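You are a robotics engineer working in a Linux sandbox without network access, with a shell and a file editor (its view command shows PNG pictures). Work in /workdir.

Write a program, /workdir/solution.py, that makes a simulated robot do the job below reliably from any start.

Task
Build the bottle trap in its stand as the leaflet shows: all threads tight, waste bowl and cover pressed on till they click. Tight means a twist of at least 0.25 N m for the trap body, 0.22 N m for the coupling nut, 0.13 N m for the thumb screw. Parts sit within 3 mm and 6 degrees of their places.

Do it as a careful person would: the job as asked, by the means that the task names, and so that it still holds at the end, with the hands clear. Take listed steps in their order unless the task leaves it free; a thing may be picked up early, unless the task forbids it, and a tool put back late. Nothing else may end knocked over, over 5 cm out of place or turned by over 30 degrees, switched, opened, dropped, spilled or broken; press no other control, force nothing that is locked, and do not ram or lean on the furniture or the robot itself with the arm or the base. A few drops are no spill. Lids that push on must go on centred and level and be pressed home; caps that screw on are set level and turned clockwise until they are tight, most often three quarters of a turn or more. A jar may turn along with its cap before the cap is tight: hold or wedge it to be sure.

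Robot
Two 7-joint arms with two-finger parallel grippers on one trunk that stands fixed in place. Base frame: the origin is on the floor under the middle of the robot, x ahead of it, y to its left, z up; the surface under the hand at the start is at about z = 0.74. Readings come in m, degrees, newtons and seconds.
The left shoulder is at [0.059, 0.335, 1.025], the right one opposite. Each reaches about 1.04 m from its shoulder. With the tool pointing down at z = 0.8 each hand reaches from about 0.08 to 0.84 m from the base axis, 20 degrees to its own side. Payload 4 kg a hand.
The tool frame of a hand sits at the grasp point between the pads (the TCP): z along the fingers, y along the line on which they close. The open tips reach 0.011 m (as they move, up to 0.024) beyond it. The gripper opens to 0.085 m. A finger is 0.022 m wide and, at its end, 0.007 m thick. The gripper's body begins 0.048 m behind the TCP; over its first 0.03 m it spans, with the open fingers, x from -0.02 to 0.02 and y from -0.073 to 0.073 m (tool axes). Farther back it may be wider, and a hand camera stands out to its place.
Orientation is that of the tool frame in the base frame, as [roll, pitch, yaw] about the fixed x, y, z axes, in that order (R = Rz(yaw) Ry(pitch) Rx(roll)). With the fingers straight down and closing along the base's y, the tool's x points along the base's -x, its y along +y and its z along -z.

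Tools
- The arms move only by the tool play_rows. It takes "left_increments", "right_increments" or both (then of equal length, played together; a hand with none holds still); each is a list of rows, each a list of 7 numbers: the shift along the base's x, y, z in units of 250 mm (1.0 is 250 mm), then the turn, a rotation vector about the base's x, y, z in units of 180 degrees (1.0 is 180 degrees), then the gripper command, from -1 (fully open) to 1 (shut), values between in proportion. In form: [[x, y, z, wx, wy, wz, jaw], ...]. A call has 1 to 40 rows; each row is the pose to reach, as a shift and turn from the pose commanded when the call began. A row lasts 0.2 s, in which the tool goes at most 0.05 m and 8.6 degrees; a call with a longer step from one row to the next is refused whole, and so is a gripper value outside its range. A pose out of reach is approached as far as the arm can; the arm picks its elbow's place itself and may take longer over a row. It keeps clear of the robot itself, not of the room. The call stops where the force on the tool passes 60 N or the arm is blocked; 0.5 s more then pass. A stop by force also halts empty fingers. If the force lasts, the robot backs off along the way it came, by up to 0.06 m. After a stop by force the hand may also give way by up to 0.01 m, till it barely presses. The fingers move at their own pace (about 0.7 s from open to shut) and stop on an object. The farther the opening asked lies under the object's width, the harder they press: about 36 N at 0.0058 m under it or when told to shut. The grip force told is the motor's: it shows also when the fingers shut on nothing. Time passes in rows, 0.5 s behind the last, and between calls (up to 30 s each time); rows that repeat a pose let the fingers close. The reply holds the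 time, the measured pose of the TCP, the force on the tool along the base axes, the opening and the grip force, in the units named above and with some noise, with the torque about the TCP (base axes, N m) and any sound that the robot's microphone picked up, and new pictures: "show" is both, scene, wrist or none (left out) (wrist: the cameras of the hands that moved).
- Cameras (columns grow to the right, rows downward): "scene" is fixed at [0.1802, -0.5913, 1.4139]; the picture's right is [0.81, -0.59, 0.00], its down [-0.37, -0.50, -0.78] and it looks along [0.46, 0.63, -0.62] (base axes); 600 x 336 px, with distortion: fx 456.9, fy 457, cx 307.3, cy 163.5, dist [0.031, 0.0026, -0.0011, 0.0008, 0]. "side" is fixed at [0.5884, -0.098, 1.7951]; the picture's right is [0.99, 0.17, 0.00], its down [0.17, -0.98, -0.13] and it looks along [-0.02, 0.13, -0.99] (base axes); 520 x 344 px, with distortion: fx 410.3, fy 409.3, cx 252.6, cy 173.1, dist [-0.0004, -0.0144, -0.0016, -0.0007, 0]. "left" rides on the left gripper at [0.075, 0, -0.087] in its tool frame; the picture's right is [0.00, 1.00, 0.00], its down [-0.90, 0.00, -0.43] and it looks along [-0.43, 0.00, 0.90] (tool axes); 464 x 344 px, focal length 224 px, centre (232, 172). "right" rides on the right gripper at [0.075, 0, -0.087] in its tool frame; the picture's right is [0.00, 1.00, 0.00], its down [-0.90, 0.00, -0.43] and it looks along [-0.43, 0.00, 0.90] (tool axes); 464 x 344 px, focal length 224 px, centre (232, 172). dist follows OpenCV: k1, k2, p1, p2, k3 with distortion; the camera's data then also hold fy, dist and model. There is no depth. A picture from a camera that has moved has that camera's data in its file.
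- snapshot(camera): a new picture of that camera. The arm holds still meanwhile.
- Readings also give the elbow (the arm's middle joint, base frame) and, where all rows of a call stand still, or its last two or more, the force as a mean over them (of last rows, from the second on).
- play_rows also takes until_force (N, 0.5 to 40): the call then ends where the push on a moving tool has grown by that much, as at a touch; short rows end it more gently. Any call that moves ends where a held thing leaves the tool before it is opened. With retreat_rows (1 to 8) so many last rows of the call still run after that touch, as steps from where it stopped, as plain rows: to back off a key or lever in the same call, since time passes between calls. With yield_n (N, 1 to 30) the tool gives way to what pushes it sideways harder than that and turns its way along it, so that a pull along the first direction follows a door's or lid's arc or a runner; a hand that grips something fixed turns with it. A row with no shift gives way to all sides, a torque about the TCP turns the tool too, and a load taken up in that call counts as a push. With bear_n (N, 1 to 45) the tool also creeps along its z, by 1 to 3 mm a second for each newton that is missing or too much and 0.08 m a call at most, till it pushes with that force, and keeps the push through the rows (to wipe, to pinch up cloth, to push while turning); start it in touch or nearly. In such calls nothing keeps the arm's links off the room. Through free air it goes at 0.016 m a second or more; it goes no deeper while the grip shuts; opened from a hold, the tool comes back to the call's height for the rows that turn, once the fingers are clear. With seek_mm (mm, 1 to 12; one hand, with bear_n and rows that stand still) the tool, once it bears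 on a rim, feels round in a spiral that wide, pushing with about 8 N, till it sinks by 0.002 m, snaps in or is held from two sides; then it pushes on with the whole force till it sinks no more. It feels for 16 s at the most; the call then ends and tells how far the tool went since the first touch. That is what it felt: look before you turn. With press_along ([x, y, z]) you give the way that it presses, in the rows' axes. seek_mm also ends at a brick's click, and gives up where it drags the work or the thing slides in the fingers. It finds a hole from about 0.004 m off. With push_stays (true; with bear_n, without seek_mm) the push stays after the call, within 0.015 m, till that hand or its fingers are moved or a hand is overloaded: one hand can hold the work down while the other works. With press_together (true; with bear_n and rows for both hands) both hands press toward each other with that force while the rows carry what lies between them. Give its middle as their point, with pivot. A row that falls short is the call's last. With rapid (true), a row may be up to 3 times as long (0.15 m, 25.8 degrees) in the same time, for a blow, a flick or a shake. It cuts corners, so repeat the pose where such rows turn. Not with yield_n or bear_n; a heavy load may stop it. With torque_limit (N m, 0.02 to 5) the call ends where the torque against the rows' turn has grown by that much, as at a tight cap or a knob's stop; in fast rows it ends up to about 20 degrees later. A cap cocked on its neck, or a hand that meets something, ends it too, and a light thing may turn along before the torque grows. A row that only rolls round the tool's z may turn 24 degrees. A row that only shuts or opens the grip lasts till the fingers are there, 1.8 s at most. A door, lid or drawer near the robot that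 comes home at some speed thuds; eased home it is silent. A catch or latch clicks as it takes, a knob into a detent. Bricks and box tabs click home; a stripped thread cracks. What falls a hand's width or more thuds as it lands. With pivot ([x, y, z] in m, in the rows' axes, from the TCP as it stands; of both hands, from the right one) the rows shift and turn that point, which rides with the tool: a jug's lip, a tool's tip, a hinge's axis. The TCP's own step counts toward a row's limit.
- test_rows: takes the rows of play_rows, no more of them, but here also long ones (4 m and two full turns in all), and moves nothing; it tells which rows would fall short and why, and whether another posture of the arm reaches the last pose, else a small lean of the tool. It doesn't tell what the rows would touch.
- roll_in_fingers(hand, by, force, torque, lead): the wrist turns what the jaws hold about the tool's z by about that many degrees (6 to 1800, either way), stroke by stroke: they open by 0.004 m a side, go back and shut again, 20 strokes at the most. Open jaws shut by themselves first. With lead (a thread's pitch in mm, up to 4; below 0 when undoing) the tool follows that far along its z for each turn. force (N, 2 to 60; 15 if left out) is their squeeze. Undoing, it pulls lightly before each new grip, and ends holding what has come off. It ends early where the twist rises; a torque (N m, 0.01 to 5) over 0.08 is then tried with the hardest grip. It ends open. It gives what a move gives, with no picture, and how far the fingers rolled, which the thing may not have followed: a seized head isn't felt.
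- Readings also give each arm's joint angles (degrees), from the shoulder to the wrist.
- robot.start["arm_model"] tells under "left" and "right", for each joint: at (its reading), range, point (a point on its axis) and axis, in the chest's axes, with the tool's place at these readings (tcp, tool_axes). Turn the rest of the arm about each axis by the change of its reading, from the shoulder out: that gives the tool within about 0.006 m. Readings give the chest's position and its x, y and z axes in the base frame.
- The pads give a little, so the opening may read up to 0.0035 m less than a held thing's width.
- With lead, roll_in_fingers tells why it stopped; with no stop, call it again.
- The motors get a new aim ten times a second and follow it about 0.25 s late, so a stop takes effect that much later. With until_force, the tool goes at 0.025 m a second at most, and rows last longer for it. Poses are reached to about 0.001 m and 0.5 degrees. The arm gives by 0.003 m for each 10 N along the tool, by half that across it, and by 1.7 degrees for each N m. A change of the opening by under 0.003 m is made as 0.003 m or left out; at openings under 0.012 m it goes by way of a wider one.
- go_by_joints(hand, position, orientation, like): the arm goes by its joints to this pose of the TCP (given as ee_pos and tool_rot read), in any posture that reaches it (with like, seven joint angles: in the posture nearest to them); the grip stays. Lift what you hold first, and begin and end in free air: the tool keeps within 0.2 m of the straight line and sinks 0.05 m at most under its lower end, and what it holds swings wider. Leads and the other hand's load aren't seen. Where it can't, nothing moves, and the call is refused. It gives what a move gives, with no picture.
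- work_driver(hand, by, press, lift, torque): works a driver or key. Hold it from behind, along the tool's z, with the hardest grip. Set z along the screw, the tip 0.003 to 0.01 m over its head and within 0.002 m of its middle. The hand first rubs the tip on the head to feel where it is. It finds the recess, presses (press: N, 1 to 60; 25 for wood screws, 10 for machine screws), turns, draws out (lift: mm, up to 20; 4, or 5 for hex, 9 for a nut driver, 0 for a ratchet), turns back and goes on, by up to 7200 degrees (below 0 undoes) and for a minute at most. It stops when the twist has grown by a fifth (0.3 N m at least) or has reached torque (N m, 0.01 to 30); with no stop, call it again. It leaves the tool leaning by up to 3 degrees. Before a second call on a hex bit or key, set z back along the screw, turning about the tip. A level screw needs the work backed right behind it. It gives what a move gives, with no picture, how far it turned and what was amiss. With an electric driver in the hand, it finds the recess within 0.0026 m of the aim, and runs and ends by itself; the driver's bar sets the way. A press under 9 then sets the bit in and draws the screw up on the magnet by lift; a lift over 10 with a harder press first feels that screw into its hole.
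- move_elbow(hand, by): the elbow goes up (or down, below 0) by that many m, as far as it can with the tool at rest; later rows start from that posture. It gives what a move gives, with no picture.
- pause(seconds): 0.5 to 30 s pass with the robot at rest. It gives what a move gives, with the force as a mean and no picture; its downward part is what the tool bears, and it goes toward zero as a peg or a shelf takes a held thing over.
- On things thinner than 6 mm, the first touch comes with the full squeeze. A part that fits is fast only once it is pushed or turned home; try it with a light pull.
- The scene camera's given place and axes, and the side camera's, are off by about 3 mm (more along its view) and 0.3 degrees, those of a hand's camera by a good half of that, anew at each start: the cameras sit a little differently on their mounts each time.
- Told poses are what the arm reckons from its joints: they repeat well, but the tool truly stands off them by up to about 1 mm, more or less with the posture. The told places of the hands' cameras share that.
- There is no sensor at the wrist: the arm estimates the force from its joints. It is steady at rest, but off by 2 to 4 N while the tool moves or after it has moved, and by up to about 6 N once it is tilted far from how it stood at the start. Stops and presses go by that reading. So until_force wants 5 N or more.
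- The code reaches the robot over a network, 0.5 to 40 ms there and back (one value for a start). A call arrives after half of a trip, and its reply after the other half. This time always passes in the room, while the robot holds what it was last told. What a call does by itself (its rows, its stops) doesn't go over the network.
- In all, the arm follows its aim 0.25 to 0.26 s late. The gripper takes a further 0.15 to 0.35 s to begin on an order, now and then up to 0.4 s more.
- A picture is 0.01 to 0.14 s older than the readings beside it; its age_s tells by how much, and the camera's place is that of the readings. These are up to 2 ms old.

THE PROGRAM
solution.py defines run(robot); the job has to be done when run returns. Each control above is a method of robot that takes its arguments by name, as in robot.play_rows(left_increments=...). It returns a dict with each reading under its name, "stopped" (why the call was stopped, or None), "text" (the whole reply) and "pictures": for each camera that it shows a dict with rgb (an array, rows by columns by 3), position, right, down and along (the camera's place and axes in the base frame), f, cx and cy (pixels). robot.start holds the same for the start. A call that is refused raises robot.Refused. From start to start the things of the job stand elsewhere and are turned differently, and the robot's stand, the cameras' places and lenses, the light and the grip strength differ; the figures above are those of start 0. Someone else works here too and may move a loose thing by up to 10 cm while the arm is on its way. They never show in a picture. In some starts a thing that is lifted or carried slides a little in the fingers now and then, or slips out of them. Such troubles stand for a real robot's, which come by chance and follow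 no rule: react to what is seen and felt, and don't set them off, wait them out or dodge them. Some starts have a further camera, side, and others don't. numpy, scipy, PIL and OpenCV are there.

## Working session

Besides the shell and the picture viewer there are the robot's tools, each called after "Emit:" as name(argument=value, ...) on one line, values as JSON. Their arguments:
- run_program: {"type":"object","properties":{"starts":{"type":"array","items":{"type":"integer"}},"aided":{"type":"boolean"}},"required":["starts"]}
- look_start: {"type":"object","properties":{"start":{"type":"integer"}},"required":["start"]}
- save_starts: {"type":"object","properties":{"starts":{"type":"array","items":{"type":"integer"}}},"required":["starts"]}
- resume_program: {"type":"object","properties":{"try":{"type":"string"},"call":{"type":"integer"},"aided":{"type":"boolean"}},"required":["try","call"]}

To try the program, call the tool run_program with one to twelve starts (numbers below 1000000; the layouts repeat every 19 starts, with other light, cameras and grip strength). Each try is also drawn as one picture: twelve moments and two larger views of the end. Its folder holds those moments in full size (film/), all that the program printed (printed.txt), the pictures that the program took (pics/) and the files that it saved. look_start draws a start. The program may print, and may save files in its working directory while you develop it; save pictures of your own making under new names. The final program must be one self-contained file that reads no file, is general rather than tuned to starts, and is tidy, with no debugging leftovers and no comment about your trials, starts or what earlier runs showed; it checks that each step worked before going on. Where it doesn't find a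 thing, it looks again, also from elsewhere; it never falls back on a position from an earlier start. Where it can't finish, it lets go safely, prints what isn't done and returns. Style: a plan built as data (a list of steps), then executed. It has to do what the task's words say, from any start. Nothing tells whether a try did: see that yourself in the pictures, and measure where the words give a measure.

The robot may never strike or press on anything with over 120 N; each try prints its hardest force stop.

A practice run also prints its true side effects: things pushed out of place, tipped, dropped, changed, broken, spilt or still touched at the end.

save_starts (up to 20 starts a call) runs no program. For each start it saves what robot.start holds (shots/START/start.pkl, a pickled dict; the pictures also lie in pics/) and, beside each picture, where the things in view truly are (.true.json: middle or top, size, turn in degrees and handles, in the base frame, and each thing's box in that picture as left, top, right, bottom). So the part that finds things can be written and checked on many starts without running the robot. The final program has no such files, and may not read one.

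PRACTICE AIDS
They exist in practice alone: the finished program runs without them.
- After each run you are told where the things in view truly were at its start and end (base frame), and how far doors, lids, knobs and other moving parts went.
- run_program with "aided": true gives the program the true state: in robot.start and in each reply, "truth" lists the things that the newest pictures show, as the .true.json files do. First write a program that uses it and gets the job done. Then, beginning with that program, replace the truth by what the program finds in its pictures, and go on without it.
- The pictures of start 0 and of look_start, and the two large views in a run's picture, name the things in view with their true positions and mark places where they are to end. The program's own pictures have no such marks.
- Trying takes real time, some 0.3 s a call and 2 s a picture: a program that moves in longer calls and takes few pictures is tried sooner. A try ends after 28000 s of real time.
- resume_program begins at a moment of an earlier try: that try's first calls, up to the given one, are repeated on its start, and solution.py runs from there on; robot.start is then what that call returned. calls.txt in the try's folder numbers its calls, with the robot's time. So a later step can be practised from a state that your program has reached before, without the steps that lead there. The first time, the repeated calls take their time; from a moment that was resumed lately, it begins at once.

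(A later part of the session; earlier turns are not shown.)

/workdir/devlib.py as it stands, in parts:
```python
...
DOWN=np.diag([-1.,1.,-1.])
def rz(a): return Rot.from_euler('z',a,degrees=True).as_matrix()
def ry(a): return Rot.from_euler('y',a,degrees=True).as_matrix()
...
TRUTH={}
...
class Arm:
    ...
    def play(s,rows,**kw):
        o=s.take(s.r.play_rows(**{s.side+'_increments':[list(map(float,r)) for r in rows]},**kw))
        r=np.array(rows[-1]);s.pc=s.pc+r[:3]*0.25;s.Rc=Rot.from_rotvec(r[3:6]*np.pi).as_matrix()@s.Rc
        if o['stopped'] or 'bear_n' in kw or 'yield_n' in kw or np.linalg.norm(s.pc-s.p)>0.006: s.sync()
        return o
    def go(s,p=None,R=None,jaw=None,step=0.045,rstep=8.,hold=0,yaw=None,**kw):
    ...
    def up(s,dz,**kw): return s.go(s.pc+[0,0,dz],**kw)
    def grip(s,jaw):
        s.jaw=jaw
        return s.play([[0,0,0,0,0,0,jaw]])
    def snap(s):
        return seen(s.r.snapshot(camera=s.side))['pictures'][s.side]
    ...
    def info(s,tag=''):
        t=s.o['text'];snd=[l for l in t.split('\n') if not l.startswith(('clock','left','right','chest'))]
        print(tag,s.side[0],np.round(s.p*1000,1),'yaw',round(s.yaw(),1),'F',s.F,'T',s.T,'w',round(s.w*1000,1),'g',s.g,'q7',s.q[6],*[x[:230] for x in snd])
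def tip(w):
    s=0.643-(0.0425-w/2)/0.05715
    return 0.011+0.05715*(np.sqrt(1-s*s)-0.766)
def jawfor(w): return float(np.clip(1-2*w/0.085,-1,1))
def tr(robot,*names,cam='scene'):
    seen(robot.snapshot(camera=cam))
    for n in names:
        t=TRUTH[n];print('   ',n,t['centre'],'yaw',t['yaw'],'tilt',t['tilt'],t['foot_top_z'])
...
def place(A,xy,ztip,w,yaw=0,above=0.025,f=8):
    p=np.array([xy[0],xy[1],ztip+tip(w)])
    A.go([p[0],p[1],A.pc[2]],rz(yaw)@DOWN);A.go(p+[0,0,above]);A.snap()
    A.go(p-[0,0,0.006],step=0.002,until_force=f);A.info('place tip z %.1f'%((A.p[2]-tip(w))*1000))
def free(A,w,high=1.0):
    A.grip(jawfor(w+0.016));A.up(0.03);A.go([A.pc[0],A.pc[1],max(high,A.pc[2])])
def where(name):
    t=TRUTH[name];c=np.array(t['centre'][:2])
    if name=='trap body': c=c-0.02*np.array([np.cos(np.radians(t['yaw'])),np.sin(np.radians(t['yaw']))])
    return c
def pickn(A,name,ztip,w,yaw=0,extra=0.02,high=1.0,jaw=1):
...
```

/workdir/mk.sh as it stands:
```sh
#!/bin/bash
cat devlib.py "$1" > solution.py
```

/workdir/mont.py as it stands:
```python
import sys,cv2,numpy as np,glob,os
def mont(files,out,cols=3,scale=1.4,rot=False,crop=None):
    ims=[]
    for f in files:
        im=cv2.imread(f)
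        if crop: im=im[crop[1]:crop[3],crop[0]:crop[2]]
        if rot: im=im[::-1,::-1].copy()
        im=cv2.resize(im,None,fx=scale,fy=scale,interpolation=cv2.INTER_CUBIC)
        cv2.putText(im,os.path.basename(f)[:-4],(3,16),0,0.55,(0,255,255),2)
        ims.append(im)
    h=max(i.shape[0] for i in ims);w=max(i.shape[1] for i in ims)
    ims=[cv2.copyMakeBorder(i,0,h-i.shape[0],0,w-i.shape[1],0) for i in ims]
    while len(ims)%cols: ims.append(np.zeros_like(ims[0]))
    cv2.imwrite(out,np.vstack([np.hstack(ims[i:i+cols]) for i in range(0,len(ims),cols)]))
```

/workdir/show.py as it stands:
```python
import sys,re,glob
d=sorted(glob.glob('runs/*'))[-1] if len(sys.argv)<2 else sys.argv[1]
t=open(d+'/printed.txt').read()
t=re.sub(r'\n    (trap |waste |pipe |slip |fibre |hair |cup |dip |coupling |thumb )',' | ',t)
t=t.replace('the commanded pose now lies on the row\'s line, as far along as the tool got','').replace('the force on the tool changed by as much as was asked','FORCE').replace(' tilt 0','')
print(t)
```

```bash
cd /workdir; python3 show.py | cut -c1-260;  python3 -c "
from mont import mont;import glob
f=sorted(glob.glob('runs/013_start7/pics/*_right.png'))[1:]
print(len(f));mont(f,'v/a.png',7,1.1,True,(110,90,354,344))"
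```

```text
    trap stand [0.587, 0.001, 0.773] yaw -90.0 [0.756, 0.79] | pipe [0.587, 0.001, 0.888] yaw 134.0 [0.825, 0.952]
pick waste bowl r [ 461.  -128.8  818.5] yaw -0.2 F [ 0.6 -1.2 -0.8] T [ 0.17  0.02 -0.07] w 48.4 g 36.2 q7 124.8
place tip z 976.5 r [586.8   1.3 997.8] yaw -0.2 F [ 1.8 -1.4 -0.4] T [ 0.29  0.11 -0.1 ] w 48.0 g 34.8 q7 134.9 stopped in row 18 (right hand): FORCE;  | bowl [0.587, 0.001, 0.959] yaw -85.0 [0.935, 0.983]
press r [586.8   1.4 997.7] yaw -0.2 F [ 1.7 -1.2  1.1] T [ 0.28  0.08 -0.09] w 48.0 g 35.2 q7 134.9
press r [586.7   1.5 997.6] yaw -0.2 F [ 1.8 -1.6  2.8] T [ 0.32  0.13 -0.09] w 48.0 g 34.3 q7 134.8
press r [586.8   1.6 997.6] yaw -0.2 F [ 1.7 -1.8  4.3] T [ 0.33  0.15 -0.09] w 48.0 g 34.7 q7 134.8
press r [587.1   1.3 997.6] yaw -0.2 F [ 1.2 -1.4  5.4] T [ 0.32  0.15 -0.09] w 48.0 g 34.7 q7 134.9
press r [587.1   1.6 997.6] yaw -0.2 F [ 1.3 -1.7  6.6] T [ 0.29  0.15 -0.1 ] w 48.0 g 35.2 q7 134.8
press r [586.7   1.5 997.5] yaw -0.3 F [ 1.4 -1.1  7.5] T [ 0.21  0.13 -0.13] w 48.0 g 34.4 q7 134.7
press r [587.4   1.4 997.5] yaw -0.2 F [-0.1 -1.2  9.3] T [ 0.21  0.07 -0.18] w 48.0 g 34.4 q7 134.8
press r [587.1   1.5 997.5] yaw -0.3 F [ 0.5 -1.4 10. ] T [ 0.22  0.09 -0.15] w 48.0 g 34.6 q7 134.7
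press r [587.3   1.5 997.4] yaw 0.1 F [-0.6 -1.9 10.7] T [ 0.21 -0.1  -0.19] w 48.0 g 34.9 q7 135.2
press r [587.2   1.4 997.4] yaw 0.1 F [-0.4 -2.1 11.9] T [ 0.26 -0.04 -0.18] w 48.0 g 34.4 q7 135.1
press r [587.2   1.4 997.4] yaw 0.1 F [-0.6 -2.2 13.3] T [ 0.26 -0.06 -0.18] w 48.0 g 35.2 q7 135.1
press r [587.1   1.4 997.3] yaw 0.1 F [-0.6 -2.1 14.6] T [ 0.23 -0.05 -0.19] w 48.0 g 34.3 q7 135.1
press r [587.2   1.4 997.2] yaw 0.1 F [-0.8 -2.1 15.6] T [ 0.25 -0.07 -0.18] w 48.0 g 34.5 q7 135.0
press r [587.3   1.2 996. ] yaw 0.1 F [ 0. -2. 17.] T [ 0.25 -0.01 -0.13] w 48.0 g 34.6 q7 134.9 heard: snap | bowl [0.588, 0.002, 0.958] yaw -84.0 [0.934, 0.982]
press r [587.4   1.2 996. ] yaw 0.1 F [-0.1 -2.1 20.2] T [ 0.12  0.12 -0.12] w 48.0 g 35.1 q7 134.9 | bowl [0.587, 0.001, 0.958] yaw -84.0 [0.934, 0.982]
pick waste gasket r [ 553.1 -128.4  786. ] yaw -90.0 F [ 0.6  0.4 -0.3] T [-0.11  0.12 -0.1 ] w 36.8 g 2.1 q7 53.6 stopped in row 1 (right hand): the held thing left the tool; the commanded pose is now the measured one
up r [ 551.1 -129.7 1040.7] yaw -90.0 F [ 0.7 -1.3 -1.2] T [ 0.22  0.14 -0.06] w 36.0 g 0.0 q7 59.3 | gasket [0.553, -0.128, 0.765] yaw -90.0 [0.763, 0.768] | gasket [0.553, -0.128, 0.765] yaw -90.0 [0.763, 0.768]
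open r [ 586.9    0.7 1007.5] yaw -90.0 F [ 1.4  0.  -0.4] T [ 0.05  0.07 -0.09] w 44.8 g 0.1 q7 51.2
    [0.553, -0.128, 0.765] 0
open r [ 587.     0.6 1007.4] yaw -90.0 F [ 1.4  0.  -0.3] T [ 0.05  0.07 -0.08] w 51.6 g 0.1 q7 51.2
    [0.553, -0.128, 0.765] 0
open r [ 587.     0.6 1007.4] yaw -90.0 F [ 1.5  0.1 -0.4] T [ 0.03  0.08 -0.09] w 56.8 g 0.1 q7 51.2
    [0.553, -0.128, 0.765] 0
open r [ 586.9    0.6 1007.4] yaw -90.0 F [ 1.5  0.2 -0.3] T [ 0.02  0.09 -0.08] w 60.8 g 0.1 q7 51.2
    [0.553, -0.128, 0.765] 0
open r [ 587.     0.6 1007.4] yaw -90.0 F [ 1.2  0.  -0.2] T [ 0.04  0.06 -0.08] w 70.8 g 0.1 q7 51.2
    [0.553, -0.128, 0.765] 0
pick fibre washer r [ 641.2 -128.6  783.1] yaw -89.9 F [ 0.8 -0.8 -0.8] T [0.16 0.15 0.01] w 59.6 g 20.5 q7 60.1
place tip z 974.7 r [587.4   1.  993.7] yaw -90.0 F [ 2.5 -1.   0.2] T [ 0.21  0.27 -0.09] w 59.6 g 20.7 q7 51.4 | washer [0.587, 0.001, 0.976] yaw -90.0 [0.974, 0.978]
pick waste strainer r [ 478.4 -284.7  789.8] yaw -89.9 F [ 1.4  0.2 -0.6] T [-0.01  0.25 -0.2 ] w 59.6 g 35.8 q7 68.1
place tip z 989.2 r [ 587.1    1.2 1008.4] yaw -90.0 F [ 1.4 -0.8  0.7] T [0.19 0.09 0.  ] w 0.0 g 26.0 q7 51.3 stopped in row 18 (right hand): FORCE;  | strainer [0.473, -0.285, 0.765] yaw -162.0 [0.756, 0.775]
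{'name': 'thumb screw', 'centre': [0.491, -0.201, 0.765], 'size': [0.018, 0.018, 0.043], 'yaw': 126.0, 'tilt': 90, 'foot_top_z': [0.754, 0.776]}

20
```

View /workdir/v/a.png

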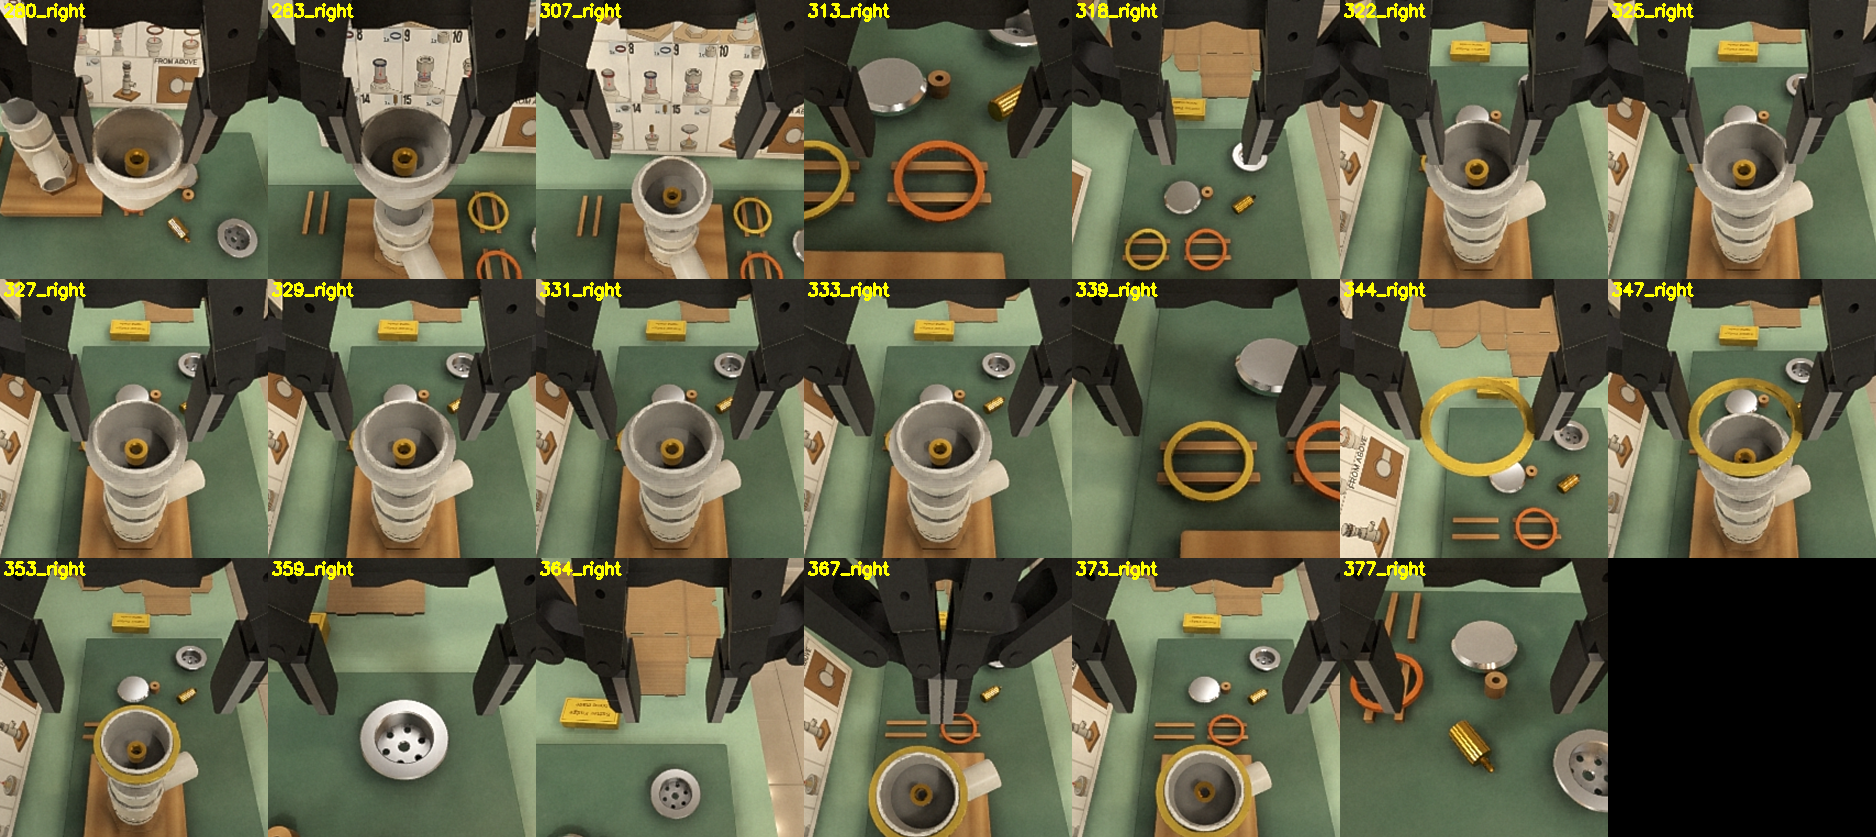

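```bash
cd /workdir; cat > e6.py <<'EOF'
def run(robot):
    L=Arm(robot,'left');R=Arm(robot,'right');T=TRUTH;B=0.756
    for A,xy in ((L,(0.6,0.30)),(R,(0.65,-0.3))):
      for w in (0.0,0.06):
        A.go([*xy,0.95],rz(90 if A is L else -90)@DOWN,jaw=jawfor(w));A.go([*xy,B+tip(w)+0.003]);o=[]
        for i in range(7):
            A.up(-0.001,hold=2);o.append((round(float(A.p[2]-tip(w)-B)*1000,1),float(A.F[2])))
        print(A.side,w,o);A.up(0.1)
    L.go([0.45,0.3,1.0]);tr(robot,'waste gasket')
    g=where('waste gasket')
    R.go([*g,0.95],jaw=jawfor(0.07));R.go([*g,0.80])
    L.go([0.42,0.1,1.0],rz(-20)@DOWN)
    for z0,yaw in ((0.0075,-90),(0.0085,-90),(0.005,-20)):
      g=where('waste gasket')
      R.go([*g,0.81],rz(yaw)@DOWN,jaw=jawfor(0.068))
      R.go([*g,B+z0+tip(0.06)],step=0.01);R.info('down')
      for w in (61,57,53,48,42,36):
        R.go([*g,B+z0+tip(min(w,60)/1000)],jaw=jawfor(w/1000),hold=3);R.info('w%d'%w);R.snap()
      R.up(0.02,step=0.005);R.snap();tr(robot,'waste gasket');R.up(-0.019);R.grip(jawfor(0.068));R.up(0.03);R.snap()
EOF
./mk.sh e6.py; sed -n 1,3p runs/013_start7/calls.txt; grep -c . runs/013_start7/calls.txt
```

```text
1 1.9 s play_rows
2 2.6 s play_rows
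3 4.1 s play_rows
336
```

Emit:
resume_program(try="013_start7", call=231, aided=true)

```text
start 7: the program ran to its end; ended at 438 s after 108 calls; force stops 0; side effects: st gasket is still touched; picture: runs/014_start7/film.png
truly, at the start (base frame, m): trap cup middle [0.461, 0.131, 0.785], turned -90.0 degrees; hair sieve middle [0.46, 0.032, 0.78], turned -22.0 degrees; cup seal middle [0.641, 0.131, 0.765], turned -90.0 degrees; dip pipe middle [0.551, 0.221, 0.819], turned -90.0 degrees; pipe washer middle [0.461, 0.221, 0.766], turned -90.0 degrees; slip ring middle [0.461, 0.306, 0.765], turned -90.0 degrees; waste gasket middle [0.551, -0.129, 0.765], turned -90.0 degrees; fibre washer middle [0.641, -0.129, 0.765], turned -90.0 degrees; waste strainer middle [0.478, -0.285, 0.765], turned -161.0 degrees; trap body middle [0.641, 0.241, 0.794], turned 90.0 degrees; coupling nut middle [0.544, 0.335, 0.77], turned 14.0 degrees; waste bowl middle [0.461, -0.129, 0.78], turned -90.0 degrees; thumb screw middle [0.492, -0.203, 0.765], turned -143.0 degrees; waste cover middle [0.59, -0.21, 0.765], turned 71.0 degrees; trap stand middle [0.586, 0.001, 0.773], turned -90.0 degrees; trap parts board middle [0.546, 0.001, 0.759], turned -90.0 degrees
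truly, at the end (base frame, m): trap cup middle [0.586, 0.001, 0.805], turned -89.0 degrees; cup seal middle [0.586, 0.001, 0.818], turned -89.0 degrees; dip pipe middle [0.586, 0.001, 0.888], turned 134.0 degrees; waste gasket middle [0.552, -0.129, 0.797], turned -96.0 degrees; fibre washer middle [0.64, -0.129, 0.765], turned -90.0 degrees; waste strainer middle [0.477, -0.285, 0.765], turned -161.0 degrees; trap body middle [0.568, -0.008, 0.859], turned -155.0 degrees; coupling nut middle [0.586, 0.001, 0.904], turned 104.0 degrees; waste bowl middle [0.46, -0.129, 0.78], turned -90.0 degrees; thumb screw middle [0.49, -0.201, 0.765], turned 126.0 degrees; waste cover middle [0.589, -0.21, 0.765], turned 71.0 degrees; trap stand middle [0.586, 0.001, 0.773], turned -90.0 degrees; trap parts board middle [0.546, 0.001, 0.759], turned -90.0 degrees; fudge box middle [0.596, -0.412, 0.749], turned -3.0 degrees; leaflet middle [0.862, -0.068, 0.873], turned -92.0 degrees; brown mailer left inner wall middle [0.509, -0.483, 0.741], turned to 0.0 degrees (shut 90.0, open 0.0)
truly, parts that move: brown mailer left inner wall turns from 90 (shut) to 0 (open) degrees: 0 at the start, 0 to 0 on the way, 0 at the end; brown mailer left wall top turns from 90 (shut) to 0 (open) degrees: 0 at the start, 0 to 0 on the way, 0 at the end; brown mailer left front ear turns from 90 (shut) to 0 (open) degrees: -0 at the start, -0 to -0 on the way, -0 at the end; brown mailer left outer wall turns from 90 (shut) to 0 (open) degrees: -0 at the start, -0 to -0 on the way, -0 at the end; brown mailer left back ear turns from 90 (shut) to 0 (open) degrees: 0 at the start, 0 to 0 on the way, 0 at the end; brown mailer left lid wing turns from 90 (shut) to 0 (open) degrees: 0 at the start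, 0 to 0 on the way, 0 at the end
06 [(2.3, -0.2), (1.3, -0.3), (0.1, 0.4), (0.1, 2.7), (0.1, 4.3), (0.0, 5.9), (0.0, 7.5)]
    waste gasket [0.551, -0.129, 0.765] yaw -90.0 tilt 0 [0.763, 0.768]
down r [ 550.7 -128.7  782.4] yaw -90.0 F [0.8 0.2 1. ] T [ 0.01  0.07 -0.13] w 67.2 g 0.0 q7 56.6
w61 r [ 550.7 -128.7  782.4] yaw -90.0 F [0.6 0.  0.7] T [ 0.04  0.05 -0.12] w 61.2 g 0.1 q7 56.6
w57 r [ 550.7 -128.9  783.2] yaw -90.0 F [ 1.  -0.3  0.5] T [ 0.05  0.04 -0.18] w 57.6 g 1.3 q7 56.7
w53 r [ 551.2 -128.9  783.5] yaw -90.0 F [ 1.6 -0.3  0.5] T [ 0.03  0.22 -0.16] w 53.6 g 0.7 q7 56.6
w48 r [ 551.6 -128.8  784.7] yaw -90.0 F [ 1.8  0.1 -1. ] T [ 0.1   0.16 -0.15] w 48.8 g 0.7 q7 56.8
w42 r [ 551.5 -128.9  785.7] yaw -90.0 F [ 0.5 -1.4 -0.9] T [ 0.27 -0.1  -0.17] w 42.8 g 1.8 q7 56.8
w36 r [ 551.1 -129.2  786.9] yaw -90.0 F [ 1.8  0.9 -1.2] T [-0.02  0.09 -0.13] w 37.2 g 1.0 q7 56.9
    waste gasket [0.551, -0.129, 0.785] yaw -90.0 tilt 0 [0.783, 0.788]
down r [ 550.7 -129.   783.4] yaw -89.9 F [ 2.8 -0.4 -2. ] T [ 0.13  0.43 -0.05] w 68.0 g 0.0 q7 56.7
w61 r [ 550.6 -129.1  783.4] yaw -90.0 F [ 2.7 -0.3 -2.2] T [ 0.11  0.42 -0.05] w 61.2 g 0.0 q7 56.7
w57 r [ 550.9 -128.9  784.7] yaw -90.0 F [ 2.8 -0.2 -2.1] T [ 0.04  0.36 -0.11] w 57.6 g 1.1 q7 56.7
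w53 r [ 550.9 -128.9  785.1] yaw -90.0 F [ 2.2 -0.2 -2.1] T [ 0.1   0.27 -0.03] w 53.2 g 0.8 q7 56.7
w48 r [ 551.1 -129.1  786.1] yaw -90.0 F [ 1.8 -0.5 -1.3] T [ 0.18  0.21 -0.13] w 48.4 g 0.8 q7 56.7
w42 r [ 551.1 -129.1  786.6] yaw -90.0 F [ 1.9 -0.8 -1.3] T [ 0.19  0.22 -0.11] w 43.2 g 1.5 q7 56.7
w36 r [ 551.5 -128.8  790.7] yaw -90.0 F [ 1.6 -0.6  4.8] T [-0.05  0.29 -0.09] w 36.8 g 1.3 q7 56.7
    waste gasket [0.55, -0.129, 0.765] yaw -90.0 tilt 0 [0.763, 0.768]
down r [ 551.2 -129.   779.6] yaw -19.9 F [ 2.  -1.   0.2] T [ 0.29  0.17 -0.05] w 68.4 g 0.1 q7 112.9
w61 r [ 551.1 -129.   779.6] yaw -19.9 F [ 2.3 -1.2  0. ] T [ 0.31  0.21 -0.06] w 61.2 g 0.0 q7 112.9
w57 r [ 551.1 -129.1  780.8] yaw -19.9 F [ 1.  -0.9 -0.7] T [ 0.18  0.03 -0.05] w 56.8 g 1.0 q7 112.9
w53 r [ 551.  -129.   781.6] yaw -19.9 F [ 0.4 -0.5 -0.1] T [ 0.15  0.05 -0.09] w 54.4 g 0.8 q7 113.0
w48 r [ 551.4 -128.8  782.4] yaw -19.9 F [ 1.8 -0.9 -1. ] T [ 0.14  0.12 -0.09] w 48.8 g 0.8 q7 113.0
w42 r [ 551.1 -128.7  783.2] yaw -19.7 F [ 1.3 -0.6 -2. ] T [0.   0.23 0.1 ] w 40.8 g 8.5 q7 113.2
w36 r [ 551.  -128.7  783.5] yaw -18.8 F [ 2.7 -0.7 -1.8] T [-0.03  0.4   0.53] w 40.4 g 19.9 q7 113.9
    waste gasket [0.552, -0.129, 0.765] yaw -94.0 tilt 0 [0.763, 0.768]
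```

```bash
cd /workdir; python3 show.py | cut -c1-200;  python3 -c "
from mont import mont;import glob
f=sorted(glob.glob('runs/014_start7/pics/*_right.png'))[-24:]
print(len(f));mont(f,'v/a.png',8,1.3,True,(142,150,322,280))"
```

```text
left 0.0 [(2.5, 1.6), (1.5, 2.0), (0.4, 2.0), (-0.1, 4.0), (-0.1, 6.2), (-0.1, 7.9), (-0.1, 9.8)]
left 0.06 [(1.9, 0.6), (0.6, 0.7), (-0.2, 2.0), (-0.3, 3.5), (-0.3, 5.4), (-0.3, 7.1), (-0.4, 8.7)]
right 0.0 [(2.6, -1.6), (1.6, -0.9), (0.6, -1.1), (-0.1, 1.5), (-0.1, 3.7), (-0.1, 5.3), (-0.1, 6.8)]
right 0.06 [(2.3, -0.2), (1.3, -0.3), (0.1, 0.4), (0.1, 2.7), (0.1, 4.3), (0.0, 5.9), (0.0, 7.5)] | gasket [0.551, -0.129, 0.765] yaw -90.0 [0.763, 0.768]
down r [ 550.7 -128.7  782.4] yaw -90.0 F [0.8 0.2 1. ] T [ 0.01  0.07 -0.13] w 67.2 g 0.0 q7 56.6
w61 r [ 550.7 -128.7  782.4] yaw -90.0 F [0.6 0.  0.7] T [ 0.04  0.05 -0.12] w 61.2 g 0.1 q7 56.6
w57 r [ 550.7 -128.9  783.2] yaw -90.0 F [ 1.  -0.3  0.5] T [ 0.05  0.04 -0.18] w 57.6 g 1.3 q7 56.7
w53 r [ 551.2 -128.9  783.5] yaw -90.0 F [ 1.6 -0.3  0.5] T [ 0.03  0.22 -0.16] w 53.6 g 0.7 q7 56.6
w48 r [ 551.6 -128.8  784.7] yaw -90.0 F [ 1.8  0.1 -1. ] T [ 0.1   0.16 -0.15] w 48.8 g 0.7 q7 56.8
w42 r [ 551.5 -128.9  785.7] yaw -90.0 F [ 0.5 -1.4 -0.9] T [ 0.27 -0.1  -0.17] w 42.8 g 1.8 q7 56.8
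w36 r [ 551.1 -129.2  786.9] yaw -90.0 F [ 1.8  0.9 -1.2] T [-0.02  0.09 -0.13] w 37.2 g 1.0 q7 56.9 | gasket [0.551, -0.129, 0.785] yaw -90.0 [0.783, 0.788]
down r [ 550.7 -129.   783.4] yaw -89.9 F [ 2.8 -0.4 -2. ] T [ 0.13  0.43 -0.05] w 68.0 g 0.0 q7 56.7
w61 r [ 550.6 -129.1  783.4] yaw -90.0 F [ 2.7 -0.3 -2.2] T [ 0.11  0.42 -0.05] w 61.2 g 0.0 q7 56.7
w57 r [ 550.9 -128.9  784.7] yaw -90.0 F [ 2.8 -0.2 -2.1] T [ 0.04  0.36 -0.11] w 57.6 g 1.1 q7 56.7
w53 r [ 550.9 -128.9  785.1] yaw -90.0 F [ 2.2 -0.2 -2.1] T [ 0.1   0.27 -0.03] w 53.2 g 0.8 q7 56.7
w48 r [ 551.1 -129.1  786.1] yaw -90.0 F [ 1.8 -0.5 -1.3] T [ 0.18  0.21 -0.13] w 48.4 g 0.8 q7 56.7
w42 r [ 551.1 -129.1  786.6] yaw -90.0 F [ 1.9 -0.8 -1.3] T [ 0.19  0.22 -0.11] w 43.2 g 1.5 q7 56.7
w36 r [ 551.5 -128.8  790.7] yaw -90.0 F [ 1.6 -0.6  4.8] T [-0.05  0.29 -0.09] w 36.8 g 1.3 q7 56.7 | gasket [0.55, -0.129, 0.765] yaw -90.0 [0.763, 0.768]
down r [ 551.2 -129.   779.6] yaw -19.9 F [ 2.  -1.   0.2] T [ 0.29  0.17 -0.05] w 68.4 g 0.1 q7 112.9
w61 r [ 551.1 -129.   779.6] yaw -19.9 F [ 2.3 -1.2  0. ] T [ 0.31  0.21 -0.06] w 61.2 g 0.0 q7 112.9
w57 r [ 551.1 -129.1  780.8] yaw -19.9 F [ 1.  -0.9 -0.7] T [ 0.18  0.03 -0.05] w 56.8 g 1.0 q7 112.9
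w53 r [ 551.  -129.   781.6] yaw -19.9 F [ 0.4 -0.5 -0.1] T [ 0.15  0.05 -0.09] w 54.4 g 0.8 q7 113.0
w48 r [ 551.4 -128.8  782.4] yaw -19.9 F [ 1.8 -0.9 -1. ] T [ 0.14  0.12 -0.09] w 48.8 g 0.8 q7 113.0
w42 r [ 551.1 -128.7  783.2] yaw -19.7 F [ 1.3 -0.6 -2. ] T [0.   0.23 0.1 ] w 40.8 g 8.5 q7 113.2
w36 r [ 551.  -128.7  783.5] yaw -18.8 F [ 2.7 -0.7 -1.8] T [-0.03  0.4   0.53] w 40.4 g 19.9 q7 113.9 | gasket [0.552, -0.129, 0.765] yaw -94.0 [0.763, 0.768]

24
```

View /workdir/v/a.png

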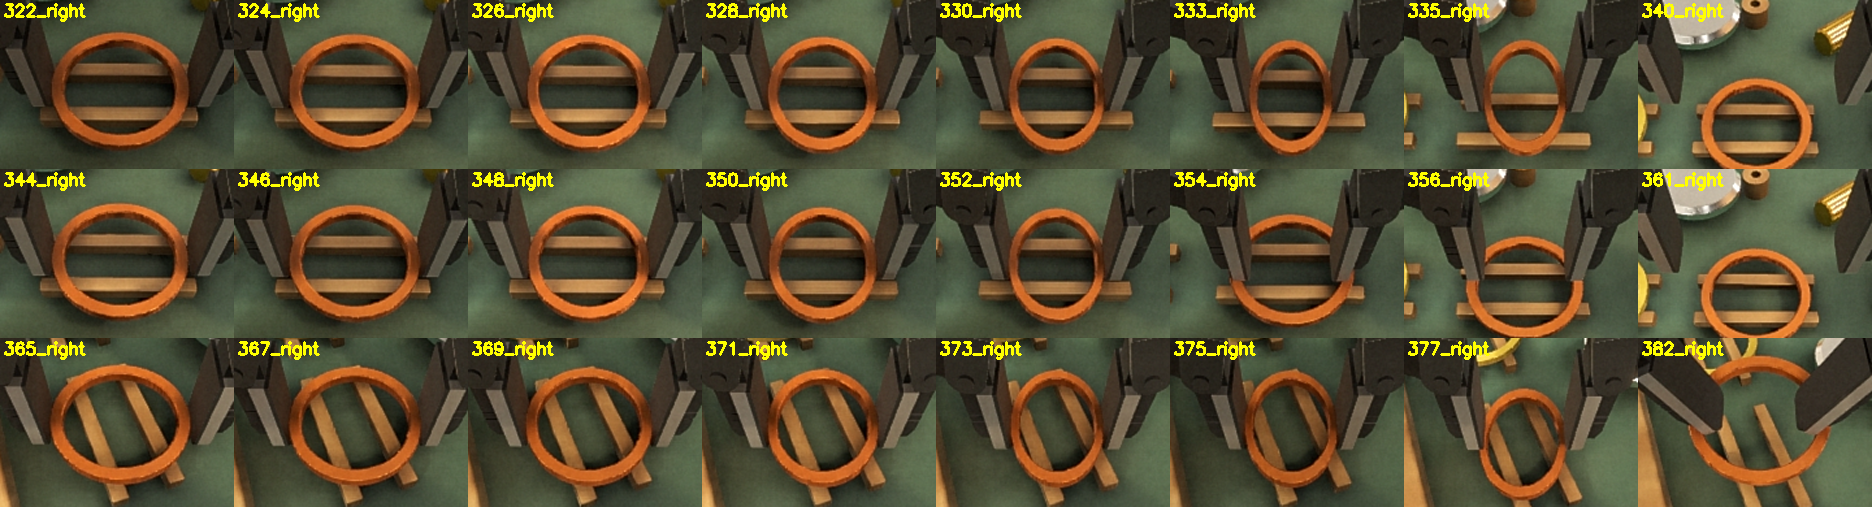

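```bash
cd /workdir; cat > e6.py <<'EOF'
def run(robot):
    L=Arm(robot,'left');R=Arm(robot,'right');T=TRUTH;B=0.756
    def trial(A,name,W,yaw,z0,w,comp=1.,w2=None):
        A.go([*where(name),0.83],rz(yaw)@DOWN,jaw=jawfor((W+8)/1000));A.snap();g=where(name)
        A.go([*g,0.80]);A.go([*g,B+0.007+z0/1000+tip(W/1000)],step=0.01)
        n=max(1,int((W-w)/4));p0=A.pc[2];rows=[]
        for k in range(n+1):
            ww=(W+(w-W)*k/n)/1000;rows.append([0,0,comp*(tip(ww)-tip(W/1000))/0.25,0,0,0,jawfor(ww)])
        A.jaw=rows[-1][-1];o=A.play(rows+[rows[-1]]*2);s=[o['stopped']];z=A.p[2];tz=(z-tip(A.w)-B-0.007)*1000
        if w2:
            s.append(A.up(0.006,step=0.006)['stopped']);s.append(A.grip(jawfor(w2/1000))['stopped'])
        s.append(A.go([*g,z+0.02],step=0.007)['stopped']);A.snap();a=(T[name]['centre'][2]-(A.p[2]-tip(A.w)))*1000
        s.append(A.go(A.pc+[0.04,0,0])['stopped']);s.append(A.go(A.pc-[0.04,0,0],hold=15)['stopped']);A.snap();b=(T[name]['centre'][2]-(A.p[2]-tip(A.w)))*1000
        print(name,'yaw',yaw,'z0',z0,'w',w,w2,'comp',comp,'| tip %.1f ring over tip %.1f %.1f tilt %d w %.1f g %.1f'%(tz,a,b,T[name]['tilt'],A.w*1000,A.g),[int(bool(x)) for x in s])
        if b>-3: A.go([*g,B+0.008+tip(A.w)],step=0.01)
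        A.grip(jawfor((W+8)/1000));A.up(0.03);A.snap()
    tr(robot,'pipe washer')
    for z0,w,w2 in ((-4,39,None),(-4,37,None),(-4,34,None),(-4,34,24),(0,30,None),(0,24,None),(1.5,24,None)): trial(L,'pipe washer',41,0,z0,w,1,w2)
    L.go([0.42,0.38,1.1])
    for yaw,z0,w,c,w2 in ((-15,-3,57,1,None),(-15,-3,53,1,None),(-15,-3,46,1,None),(-15,-3,46,1,36),(-90,0.3,50,1,None),(-90,0.3,44,1,None),(-90,0.3,44,0,None),(-90,0.3,36,0,None),(-90,0.3,36,0.5,None),(-90,1,44,0,None),(-90,2,36,0,None),(-90,0.3,20,0.5,None)): trial(R,'waste gasket',60,yaw,z0,w,c,w2)
EOF
./mk.sh e6.py
```

```text
(no output)
```

Emit:
resume_program(try="010_start7", call=147, aided=true)

```text
start 7: the program ran to its end; ended at 467 s after 260 calls; force stops 0; side effects: none; picture: runs/015_start7/film.png
truly, at the start (base frame, m): trap cup middle [0.461, 0.131, 0.785], turned -90.0 degrees; hair sieve middle [0.46, 0.032, 0.78], turned -22.0 degrees; cup seal middle [0.641, 0.131, 0.765], turned -90.0 degrees; dip pipe middle [0.551, 0.221, 0.819], turned -90.0 degrees; pipe washer middle [0.461, 0.221, 0.766], turned -90.0 degrees; slip ring middle [0.461, 0.306, 0.765], turned -90.0 degrees; waste gasket middle [0.551, -0.129, 0.765], turned -90.0 degrees; fibre washer middle [0.641, -0.129, 0.765], turned -90.0 degrees; waste strainer middle [0.478, -0.285, 0.765], turned -161.0 degrees; trap body middle [0.641, 0.241, 0.794], turned 90.0 degrees; coupling nut middle [0.544, 0.335, 0.77], turned 14.0 degrees; waste bowl middle [0.461, -0.129, 0.78], turned -90.0 degrees; thumb screw middle [0.492, -0.203, 0.765], turned -143.0 degrees; waste cover middle [0.59, -0.21, 0.765], turned 71.0 degrees; trap stand middle [0.586, 0.001, 0.773], turned -90.0 degrees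; trap parts board middle [0.546, 0.001, 0.759], turned -90.0 degrees
truly, at the end (base frame, m): trap cup middle [0.592, 0.003, 0.805], turned -92.0 degrees; cup seal middle [0.592, 0.003, 0.818], turned -91.0 degrees; dip pipe middle [0.593, 0.003, 0.888], turned -89.0 degrees; pipe washer middle [0.485, 0.22, 0.766], turned -101.0 degrees; slip ring middle [0.461, 0.306, 0.765], turned -89.0 degrees; waste gasket middle [0.555, -0.128, 0.765], turned -101.0 degrees; fibre washer middle [0.649, -0.126, 0.765], turned -89.0 degrees; waste strainer middle [0.488, -0.285, 0.765], turned -160.0 degrees; trap body middle [0.574, -0.005, 0.859], turned -156.0 degrees; coupling nut middle [0.544, 0.336, 0.77], turned 15.0 degrees; waste bowl middle [0.469, -0.129, 0.78], turned -89.0 degrees; thumb screw middle [0.647, -0.388, 0.749], turned -120.0 degrees; waste cover middle [0.599, -0.208, 0.765], turned 72.0 degrees; trap stand middle [0.592, 0.003, 0.773], turned -89.0 degrees; trap parts board middle [0.552, 0.002, 0.759], turned -89.0 degrees; fudge box middle [0.596, -0.412, 0.749], turned -3.0 degrees
truly, parts that move: brown mailer left inner wall turns from 90 (shut) to 0 (open) degrees: 0 at the start, 0 to 0 on the way, 0 at the end; brown mailer left wall top turns from 90 (shut) to 0 (open) degrees: 0 at the start, 0 to 0 on the way, 0 at the end
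    pipe washer [0.461, 0.221, 0.766] yaw -90.0 tilt 0 [0.763, 0.77]
pipe washer yaw 0 z0 -4 w 39 None comp 1 | tip -3.5 ring over tip -0.5 -14.2 tilt 0 w 38.0 g 0.2 [0, 0, 0, 0]
pipe washer yaw 0 z0 -4 w 37 None comp 1 | tip -3.3 ring over tip 2.6 -16.6 tilt 15 w 36.4 g 0.0 [0, 0, 0, 0]
pipe washer yaw 0 z0 -4 w 34 None comp 1 | tip -3.0 ring over tip 5.8 6.3 tilt 15 w 40.4 g 33.0 [0, 0, 0, 0]
pipe washer yaw 0 z0 -4 w 34 24 comp 1 | tip -2.9 ring over tip 5.5 5.4 tilt 13 w 40.4 g 34.5 [0, 0, 0, 0, 0, 0]
pipe washer yaw 0 z0 0 w 30 None comp 1 | tip 1.4 ring over tip 1.3 -0.5 tilt 18 w 40.0 g 35.8 [0, 0, 0, 0]
pipe washer yaw 0 z0 0 w 24 None comp 1 | tip -6.0 ring over tip 8.2 7.6 tilt 1 w 30.8 g 35.8 [0, 0, 0, 0]
pipe washer yaw 0 z0 1.5 w 24 None comp 1 | tip 2.2 ring over tip 1.7 -0.7 tilt 0 w 23.6 g 4.4 [0, 0, 0, 0]
waste gasket yaw -15 z0 -3 w 57 None comp 1 | tip -3.4 ring over tip 5.4 -14.2 tilt 0 w 57.2 g 0.0 [0, 0, 0, 0]
waste gasket yaw -15 z0 -3 w 53 None comp 1 | tip -3.1 ring over tip 1.2 -15.0 tilt 0 w 53.2 g 0.0 [0, 0, 0, 0]
waste gasket yaw -15 z0 -3 w 46 None comp 1 | tip -3.1 ring over tip -1.4 -15.1 tilt 0 w 45.6 g 0.0 [0, 0, 0, 0]
waste gasket yaw -15 z0 -3 w 46 36 comp 1 | tip -2.9 ring over tip -13.9 -13.9 tilt 0 w 36.4 g 0.0 [0, 0, 0, 0, 0, 0]
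waste gasket yaw -90 z0 0.3 w 50 None comp 1 | tip 0.6 ring over tip -18.8 -18.1 tilt 0 w 50.0 g 0.0 [0, 0, 0, 0]
waste gasket yaw -90 z0 0.3 w 44 None comp 1 | tip 0.9 ring over tip -19.3 -18.6 tilt 0 w 44.4 g 0.0 [0, 0, 0, 0]
waste gasket yaw -90 z0 0.3 w 44 None comp 0 | tip 0.2 ring over tip -18.3 -18.3 tilt 0 w 44.4 g 0.0 [0, 0, 0, 0]
waste gasket yaw -90 z0 0.3 w 36 None comp 0 | tip 0.2 ring over tip 2.1 2.0 tilt 0 w 34.8 g 2.1 [1, 0, 0, 0]
waste gasket yaw -90 z0 0.3 w 36 None comp 0.5 | tip 0.1 ring over tip -18.4 -18.1 tilt 0 w 37.2 g 0.1 [1, 0, 0, 0]
waste gasket yaw -90 z0 1 w 44 None comp 0 | tip 0.1 ring over tip -18.3 -18.0 tilt 0 w 42.4 g 0.1 [0, 0, 0, 0]
waste gasket yaw -90 z0 2 w 36 None comp 0 | tip 0.2 ring over tip -18.3 -18.2 tilt 0 w 37.2 g 0.0 [0, 0, 0, 0]
waste gasket yaw -90 z0 0.3 w 20 None comp 0.5 | tip 0.2 ring over tip 2.0 2.0 tilt 0 w 26.8 g 29.7 [1, 0, 0, 0]
```

```bash
cd /workdir; cat > e6.py <<'EOF'
def run(robot):
    L=Arm(robot,'left');R=Arm(robot,'right');T=TRUTH;B=0.756
    tr(robot,'waste bowl');S=T['waste bowl']['centre'][:2];top=0.982
    pickn(R,'waste gasket',B+0.0077,0.06,-90,extra=0.008,high=1.04);R.snap();R.info('up');tr(robot,'waste gasket')
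    R.go([*S,1.04]);R.go([*S,top+tip(0.027)+0.002]);R.snap();tr(robot,'waste gasket')
    for w in (45,52,57,61,70):
        R.grip(jawfor(w/1000));R.snap();print('   ',w,T['waste gasket']['centre'],T['waste gasket']['tilt'])
    R.up(0.03)
    pickn(R,'fibre washer',B+0.0077,0.06,-90,extra=0.01,high=1.04,jaw=jawfor(0.055));R.snap()
    place(R,S,top-0.003+0.001,0.06,-90,above=0.02);free(R,0.06,1.04);R.snap();tr(robot,'fibre washer')
    pickn(R,'waste strainer',B+0.012,0.059,-90,extra=0.012,high=1.05);R.snap();R.info('up')
    place(R,S,top+0.002,0.059,-90,above=0.03);tr(robot,'waste strainer');free(R,0.06,1.04);R.snap();tr(robot,'waste strainer')
    c=np.array([*where('thumb screw'),B+0.009]);h=36;d=np.array([np.cos(np.radians(h)),np.sin(np.radians(h)),0])
    Rp=rz(h-180)@ry(-30)@DOWN;print(Rp[:,2],Rp[:,0])
    g=c+d*0.008;p=g-Rp[:,2]*(tip(0.018)-0.0045)-Rp[:,0]*0.002
    R.go([*p[:2],1.04],rz(h-180)@DOWN,jaw=jawfor(0.036));R.go(p+[0,0,0.08],Rp);R.snap();R.go(p+[0,0,0.015]);R.go(p,step=0.005,until_force=6);R.info('down');R.grip(1);R.info('screw');R.snap()
    loc=R.R.T@(g-R.p);print(loc)
    R.up(0.12);R.snap();Rq=rz(-90)@ry(60)@DOWN
    R.go(None,rz(-90)@DOWN);peg=np.array([0.551,-0.219,B+0.014]);q=peg+[0,0,0.0165]-Rq@loc
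    R.go(q+[0,0,0.1],Rq);R.info('tilted');R.go(q+[0,0,0.02]);R.snap();print(T['thumb screw'])
    R.go(q-[0,0,0.003],step=0.002,until_force=6);R.info('in');R.snap();R.grip(jawfor(0.034));R.go(R.pc-Rq[:,2]*0.05);R.snap();print(T['thumb screw'])
    R.go([*peg[:2],0.95],rz(-90)@DOWN);R.snap();R.info()
EOF
./mk.sh e6.py; grep -n snapshot runs/013_start7/calls.txt | sed -n '/^2[3-7]/p' | tr '\n' ';'
```

```text
24:24 25.7 s snapshot;232:232 317.4 s snapshot;237:237 323.6 s snapshot;242:242 329.4 s snapshot;245:245 331.9 s snapshot;247:247 336.0 s snapshot;262:262 351.8 s snapshot;268:268 357.0 s snapshot;269:269 357.1 s snapshot;274:274 363.0 s snapshot;279:279 369.3 s snapshot;
```

Emit:
resume_program(try="013_start7", call=269, aided=true)

```text
start 7: the program ran to its end; ended at 441 s after 86 calls; force stops 0; side effects: none; picture: runs/016_start7/film.png
truly, at the start (base frame, m): trap cup middle [0.461, 0.131, 0.785], turned -90.0 degrees; hair sieve middle [0.46, 0.032, 0.78], turned -22.0 degrees; cup seal middle [0.641, 0.131, 0.765], turned -90.0 degrees; dip pipe middle [0.551, 0.221, 0.819], turned -90.0 degrees; pipe washer middle [0.461, 0.221, 0.766], turned -90.0 degrees; slip ring middle [0.461, 0.306, 0.765], turned -90.0 degrees; waste gasket middle [0.551, -0.129, 0.765], turned -90.0 degrees; fibre washer middle [0.641, -0.129, 0.765], turned -90.0 degrees; waste strainer middle [0.478, -0.285, 0.765], turned -161.0 degrees; trap body middle [0.641, 0.241, 0.794], turned 90.0 degrees; coupling nut middle [0.544, 0.335, 0.77], turned 14.0 degrees; waste bowl middle [0.461, -0.129, 0.78], turned -90.0 degrees; thumb screw middle [0.492, -0.203, 0.765], turned -143.0 degrees; waste cover middle [0.59, -0.21, 0.765], turned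 71.0 degrees; trap stand middle [0.586, 0.001, 0.773], turned -90.0 degrees; trap parts board middle [0.546, 0.001, 0.759], turned -90.0 degrees
truly, at the end (base frame, m): trap cup middle [0.587, 0.001, 0.805], turned -89.0 degrees; cup seal middle [0.587, 0.002, 0.818], turned -89.0 degrees; dip pipe middle [0.587, 0.002, 0.888], turned 134.0 degrees; waste gasket middle [0.588, 0.002, 0.976], turned -85.0 degrees; fibre washer middle [0.588, 0.002, 0.981], turned -90.0 degrees; waste strainer middle [0.587, 0.002, 0.976], turned -161.0 degrees; trap body middle [0.569, -0.007, 0.859], turned -155.0 degrees; coupling nut middle [0.587, 0.001, 0.904], turned 104.0 degrees; waste bowl middle [0.587, 0.002, 0.958], turned -90.0 degrees; thumb screw middle [0.552, -0.219, 0.779], turned -111.0 degrees; waste cover middle [0.59, -0.21, 0.765], turned 71.0 degrees; fudge box middle [0.596, -0.412, 0.749], turned -3.0 degrees; trap stand middle [0.587, 0.001, 0.773], turned -90.0 degrees; trap parts board middle [0.546, 0.001, 0.759], turned -90.0 degrees; brown mailer left inner wall middle [0.509, -0.483, 0.741], turned to 0.0 degrees (shut 90.0, open 0.0); leaflet middle [0.862, -0.068, 0.873], turned -92.0 degrees
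truly, parts that move: brown mailer left inner wall turns from 90 (shut) to 0 (open) degrees: 0 at the start, 0 to 0 on the way, 0 at the end; brown mailer left wall top turns from 90 (shut) to 0 (open) degrees: 0 at the start, 0 to 0 on the way, 0 at the end; brown mailer left front ear turns from 90 (shut) to 0 (open) degrees: -0 at the start, -0 to -0 on the way, -0 at the end; brown mailer left outer wall turns from 90 (shut) to 0 (open) degrees: -0 at the start, -0 to -0 on the way, -0 at the end
, 0.982]
pick waste gasket r [ 552.5 -129.1  787. ] yaw -90.1 F [ 0.7 -0.3  5.6] T [ 0.05  0.2  -0.09] w 27.6 g 35.3 q7 53.7
up r [ 552.2 -129.8 1039.3] yaw -90.1 F [-0.1 -0.6 -0.8] T [ 0.22 -0.02 -0.14] w 27.6 g 35.6 q7 59.3
    waste gasket [0.552, -0.129, 1.019] yaw -90.0 tilt 2 [1.015, 1.022]
    waste gasket [0.587, 0.001, 0.988] yaw -86.0 tilt 1 [0.985, 0.991]
    45 [0.587, 0.001, 0.984] 1
    52 [0.588, 0.002, 0.977] 0
    57 [0.588, 0.002, 0.977] 0
    61 [0.588, 0.002, 0.977] 0
    70 [0.588, 0.002, 0.977] 0
pick fibre washer r [ 642.  -129.4  782.8] yaw -90.1 F [ 1.1  0.6 -1.1] T [-0.02  0.08 -0.16] w 59.6 g 20.1 q7 59.3
place tip z 979.9 r [588.7   2.1 998.9] yaw -90.1 F [ 1.8 -2.2  1.3] T [ 0.36  0.15 -0.07] w 59.6 g 20.0 q7 51.0 stopped in row 14 (right hand): the force on the tool changed by as much as was asked; the commanded pose now lies on the row's line, as far along as the tool got
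    fibre washer [0.588, 0.002, 0.981] yaw -90.0 tilt 0 [0.979, 0.983]
pick waste strainer r [ 477.3 -285.4  787.3] yaw -90.0 F [ 2.1 -0.3 -0.3] T [ 0.09  0.18 -0.1 ] w 59.2 g 35.7 q7 68.1
up r [ 476.9 -285.7 1050.2] yaw -90.0 F [ 1.5 -0.6 -1. ] T [ 0.12  0.04 -0.07] w 59.2 g 35.8 q7 77.3
place tip z 983.4 r [ 586.1    1.5 1002.6] yaw -90.1 F [2.9 0.1 5.3] T [ 0.11  0.33 -0.18] w 59.2 g 36.0 q7 50.8
    waste strainer [0.586, 0.002, 0.98] yaw -161.0 tilt 0 [0.971, 0.99]
    waste strainer [0.587, 0.002, 0.976] yaw -161.0 tilt 0 [0.967, 0.986]
[-0.4045 -0.2939 -0.866 ] [ 0.7006  0.509  -0.5   ]
down r [ 502.9 -192.   782.9] yaw -144.1 F [ 0.1 -1.2  1.1] T [ 0.29 -0.14  0.05] w 36.0 g 0.1 q7 8.0
screw r [ 502.9 -191.9  783. ] yaw -144.1 F [ 0.  -0.7  1.1] T [ 0.26 -0.13  0.06] w 17.6 g 36.1 q7 8.1
[0.003  0.0005 0.0191]
tilted r [ 549.9 -237.1  893.6] yaw -89.7 F [ 2.5  0.  -2.9] T [ 0.3  -0.17  0.08] w 17.6 g 35.8 q7 110.1
{'name': 'thumb screw', 'centre': [0.549, -0.219, 0.799], 'size': [0.018, 0.018, 0.043], 'yaw': -106.0, 'tilt': 0, 'foot_top_z': [0.777, 0.82]}
in r [ 549.5 -237.5  806.7] yaw -89.8 F [ 1.5 -0.9  0.7] T [0.19 0.01 0.16] w 17.6 g 35.5 q7 115.2 stopped in row 6 (right hand): the force on the tool changed by as much as was asked; the commanded pose now lies on the row's line, as far along as the tool got
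{'name': 'thumb screw', 'centre': [0.552, -0.219, 0.779], 'size': [0.018, 0.018, 0.043], 'yaw': -111.0, 'tilt': 0, 'foot_top_z': [0.758, 0.801]}
 r [ 551.5 -219.5  950.1] yaw -90.2 F [ 2.5 -1.9 -1.7] T [ 0.26  0.4  -0.18] w 34.4 g 0.1 q7 64.4
```

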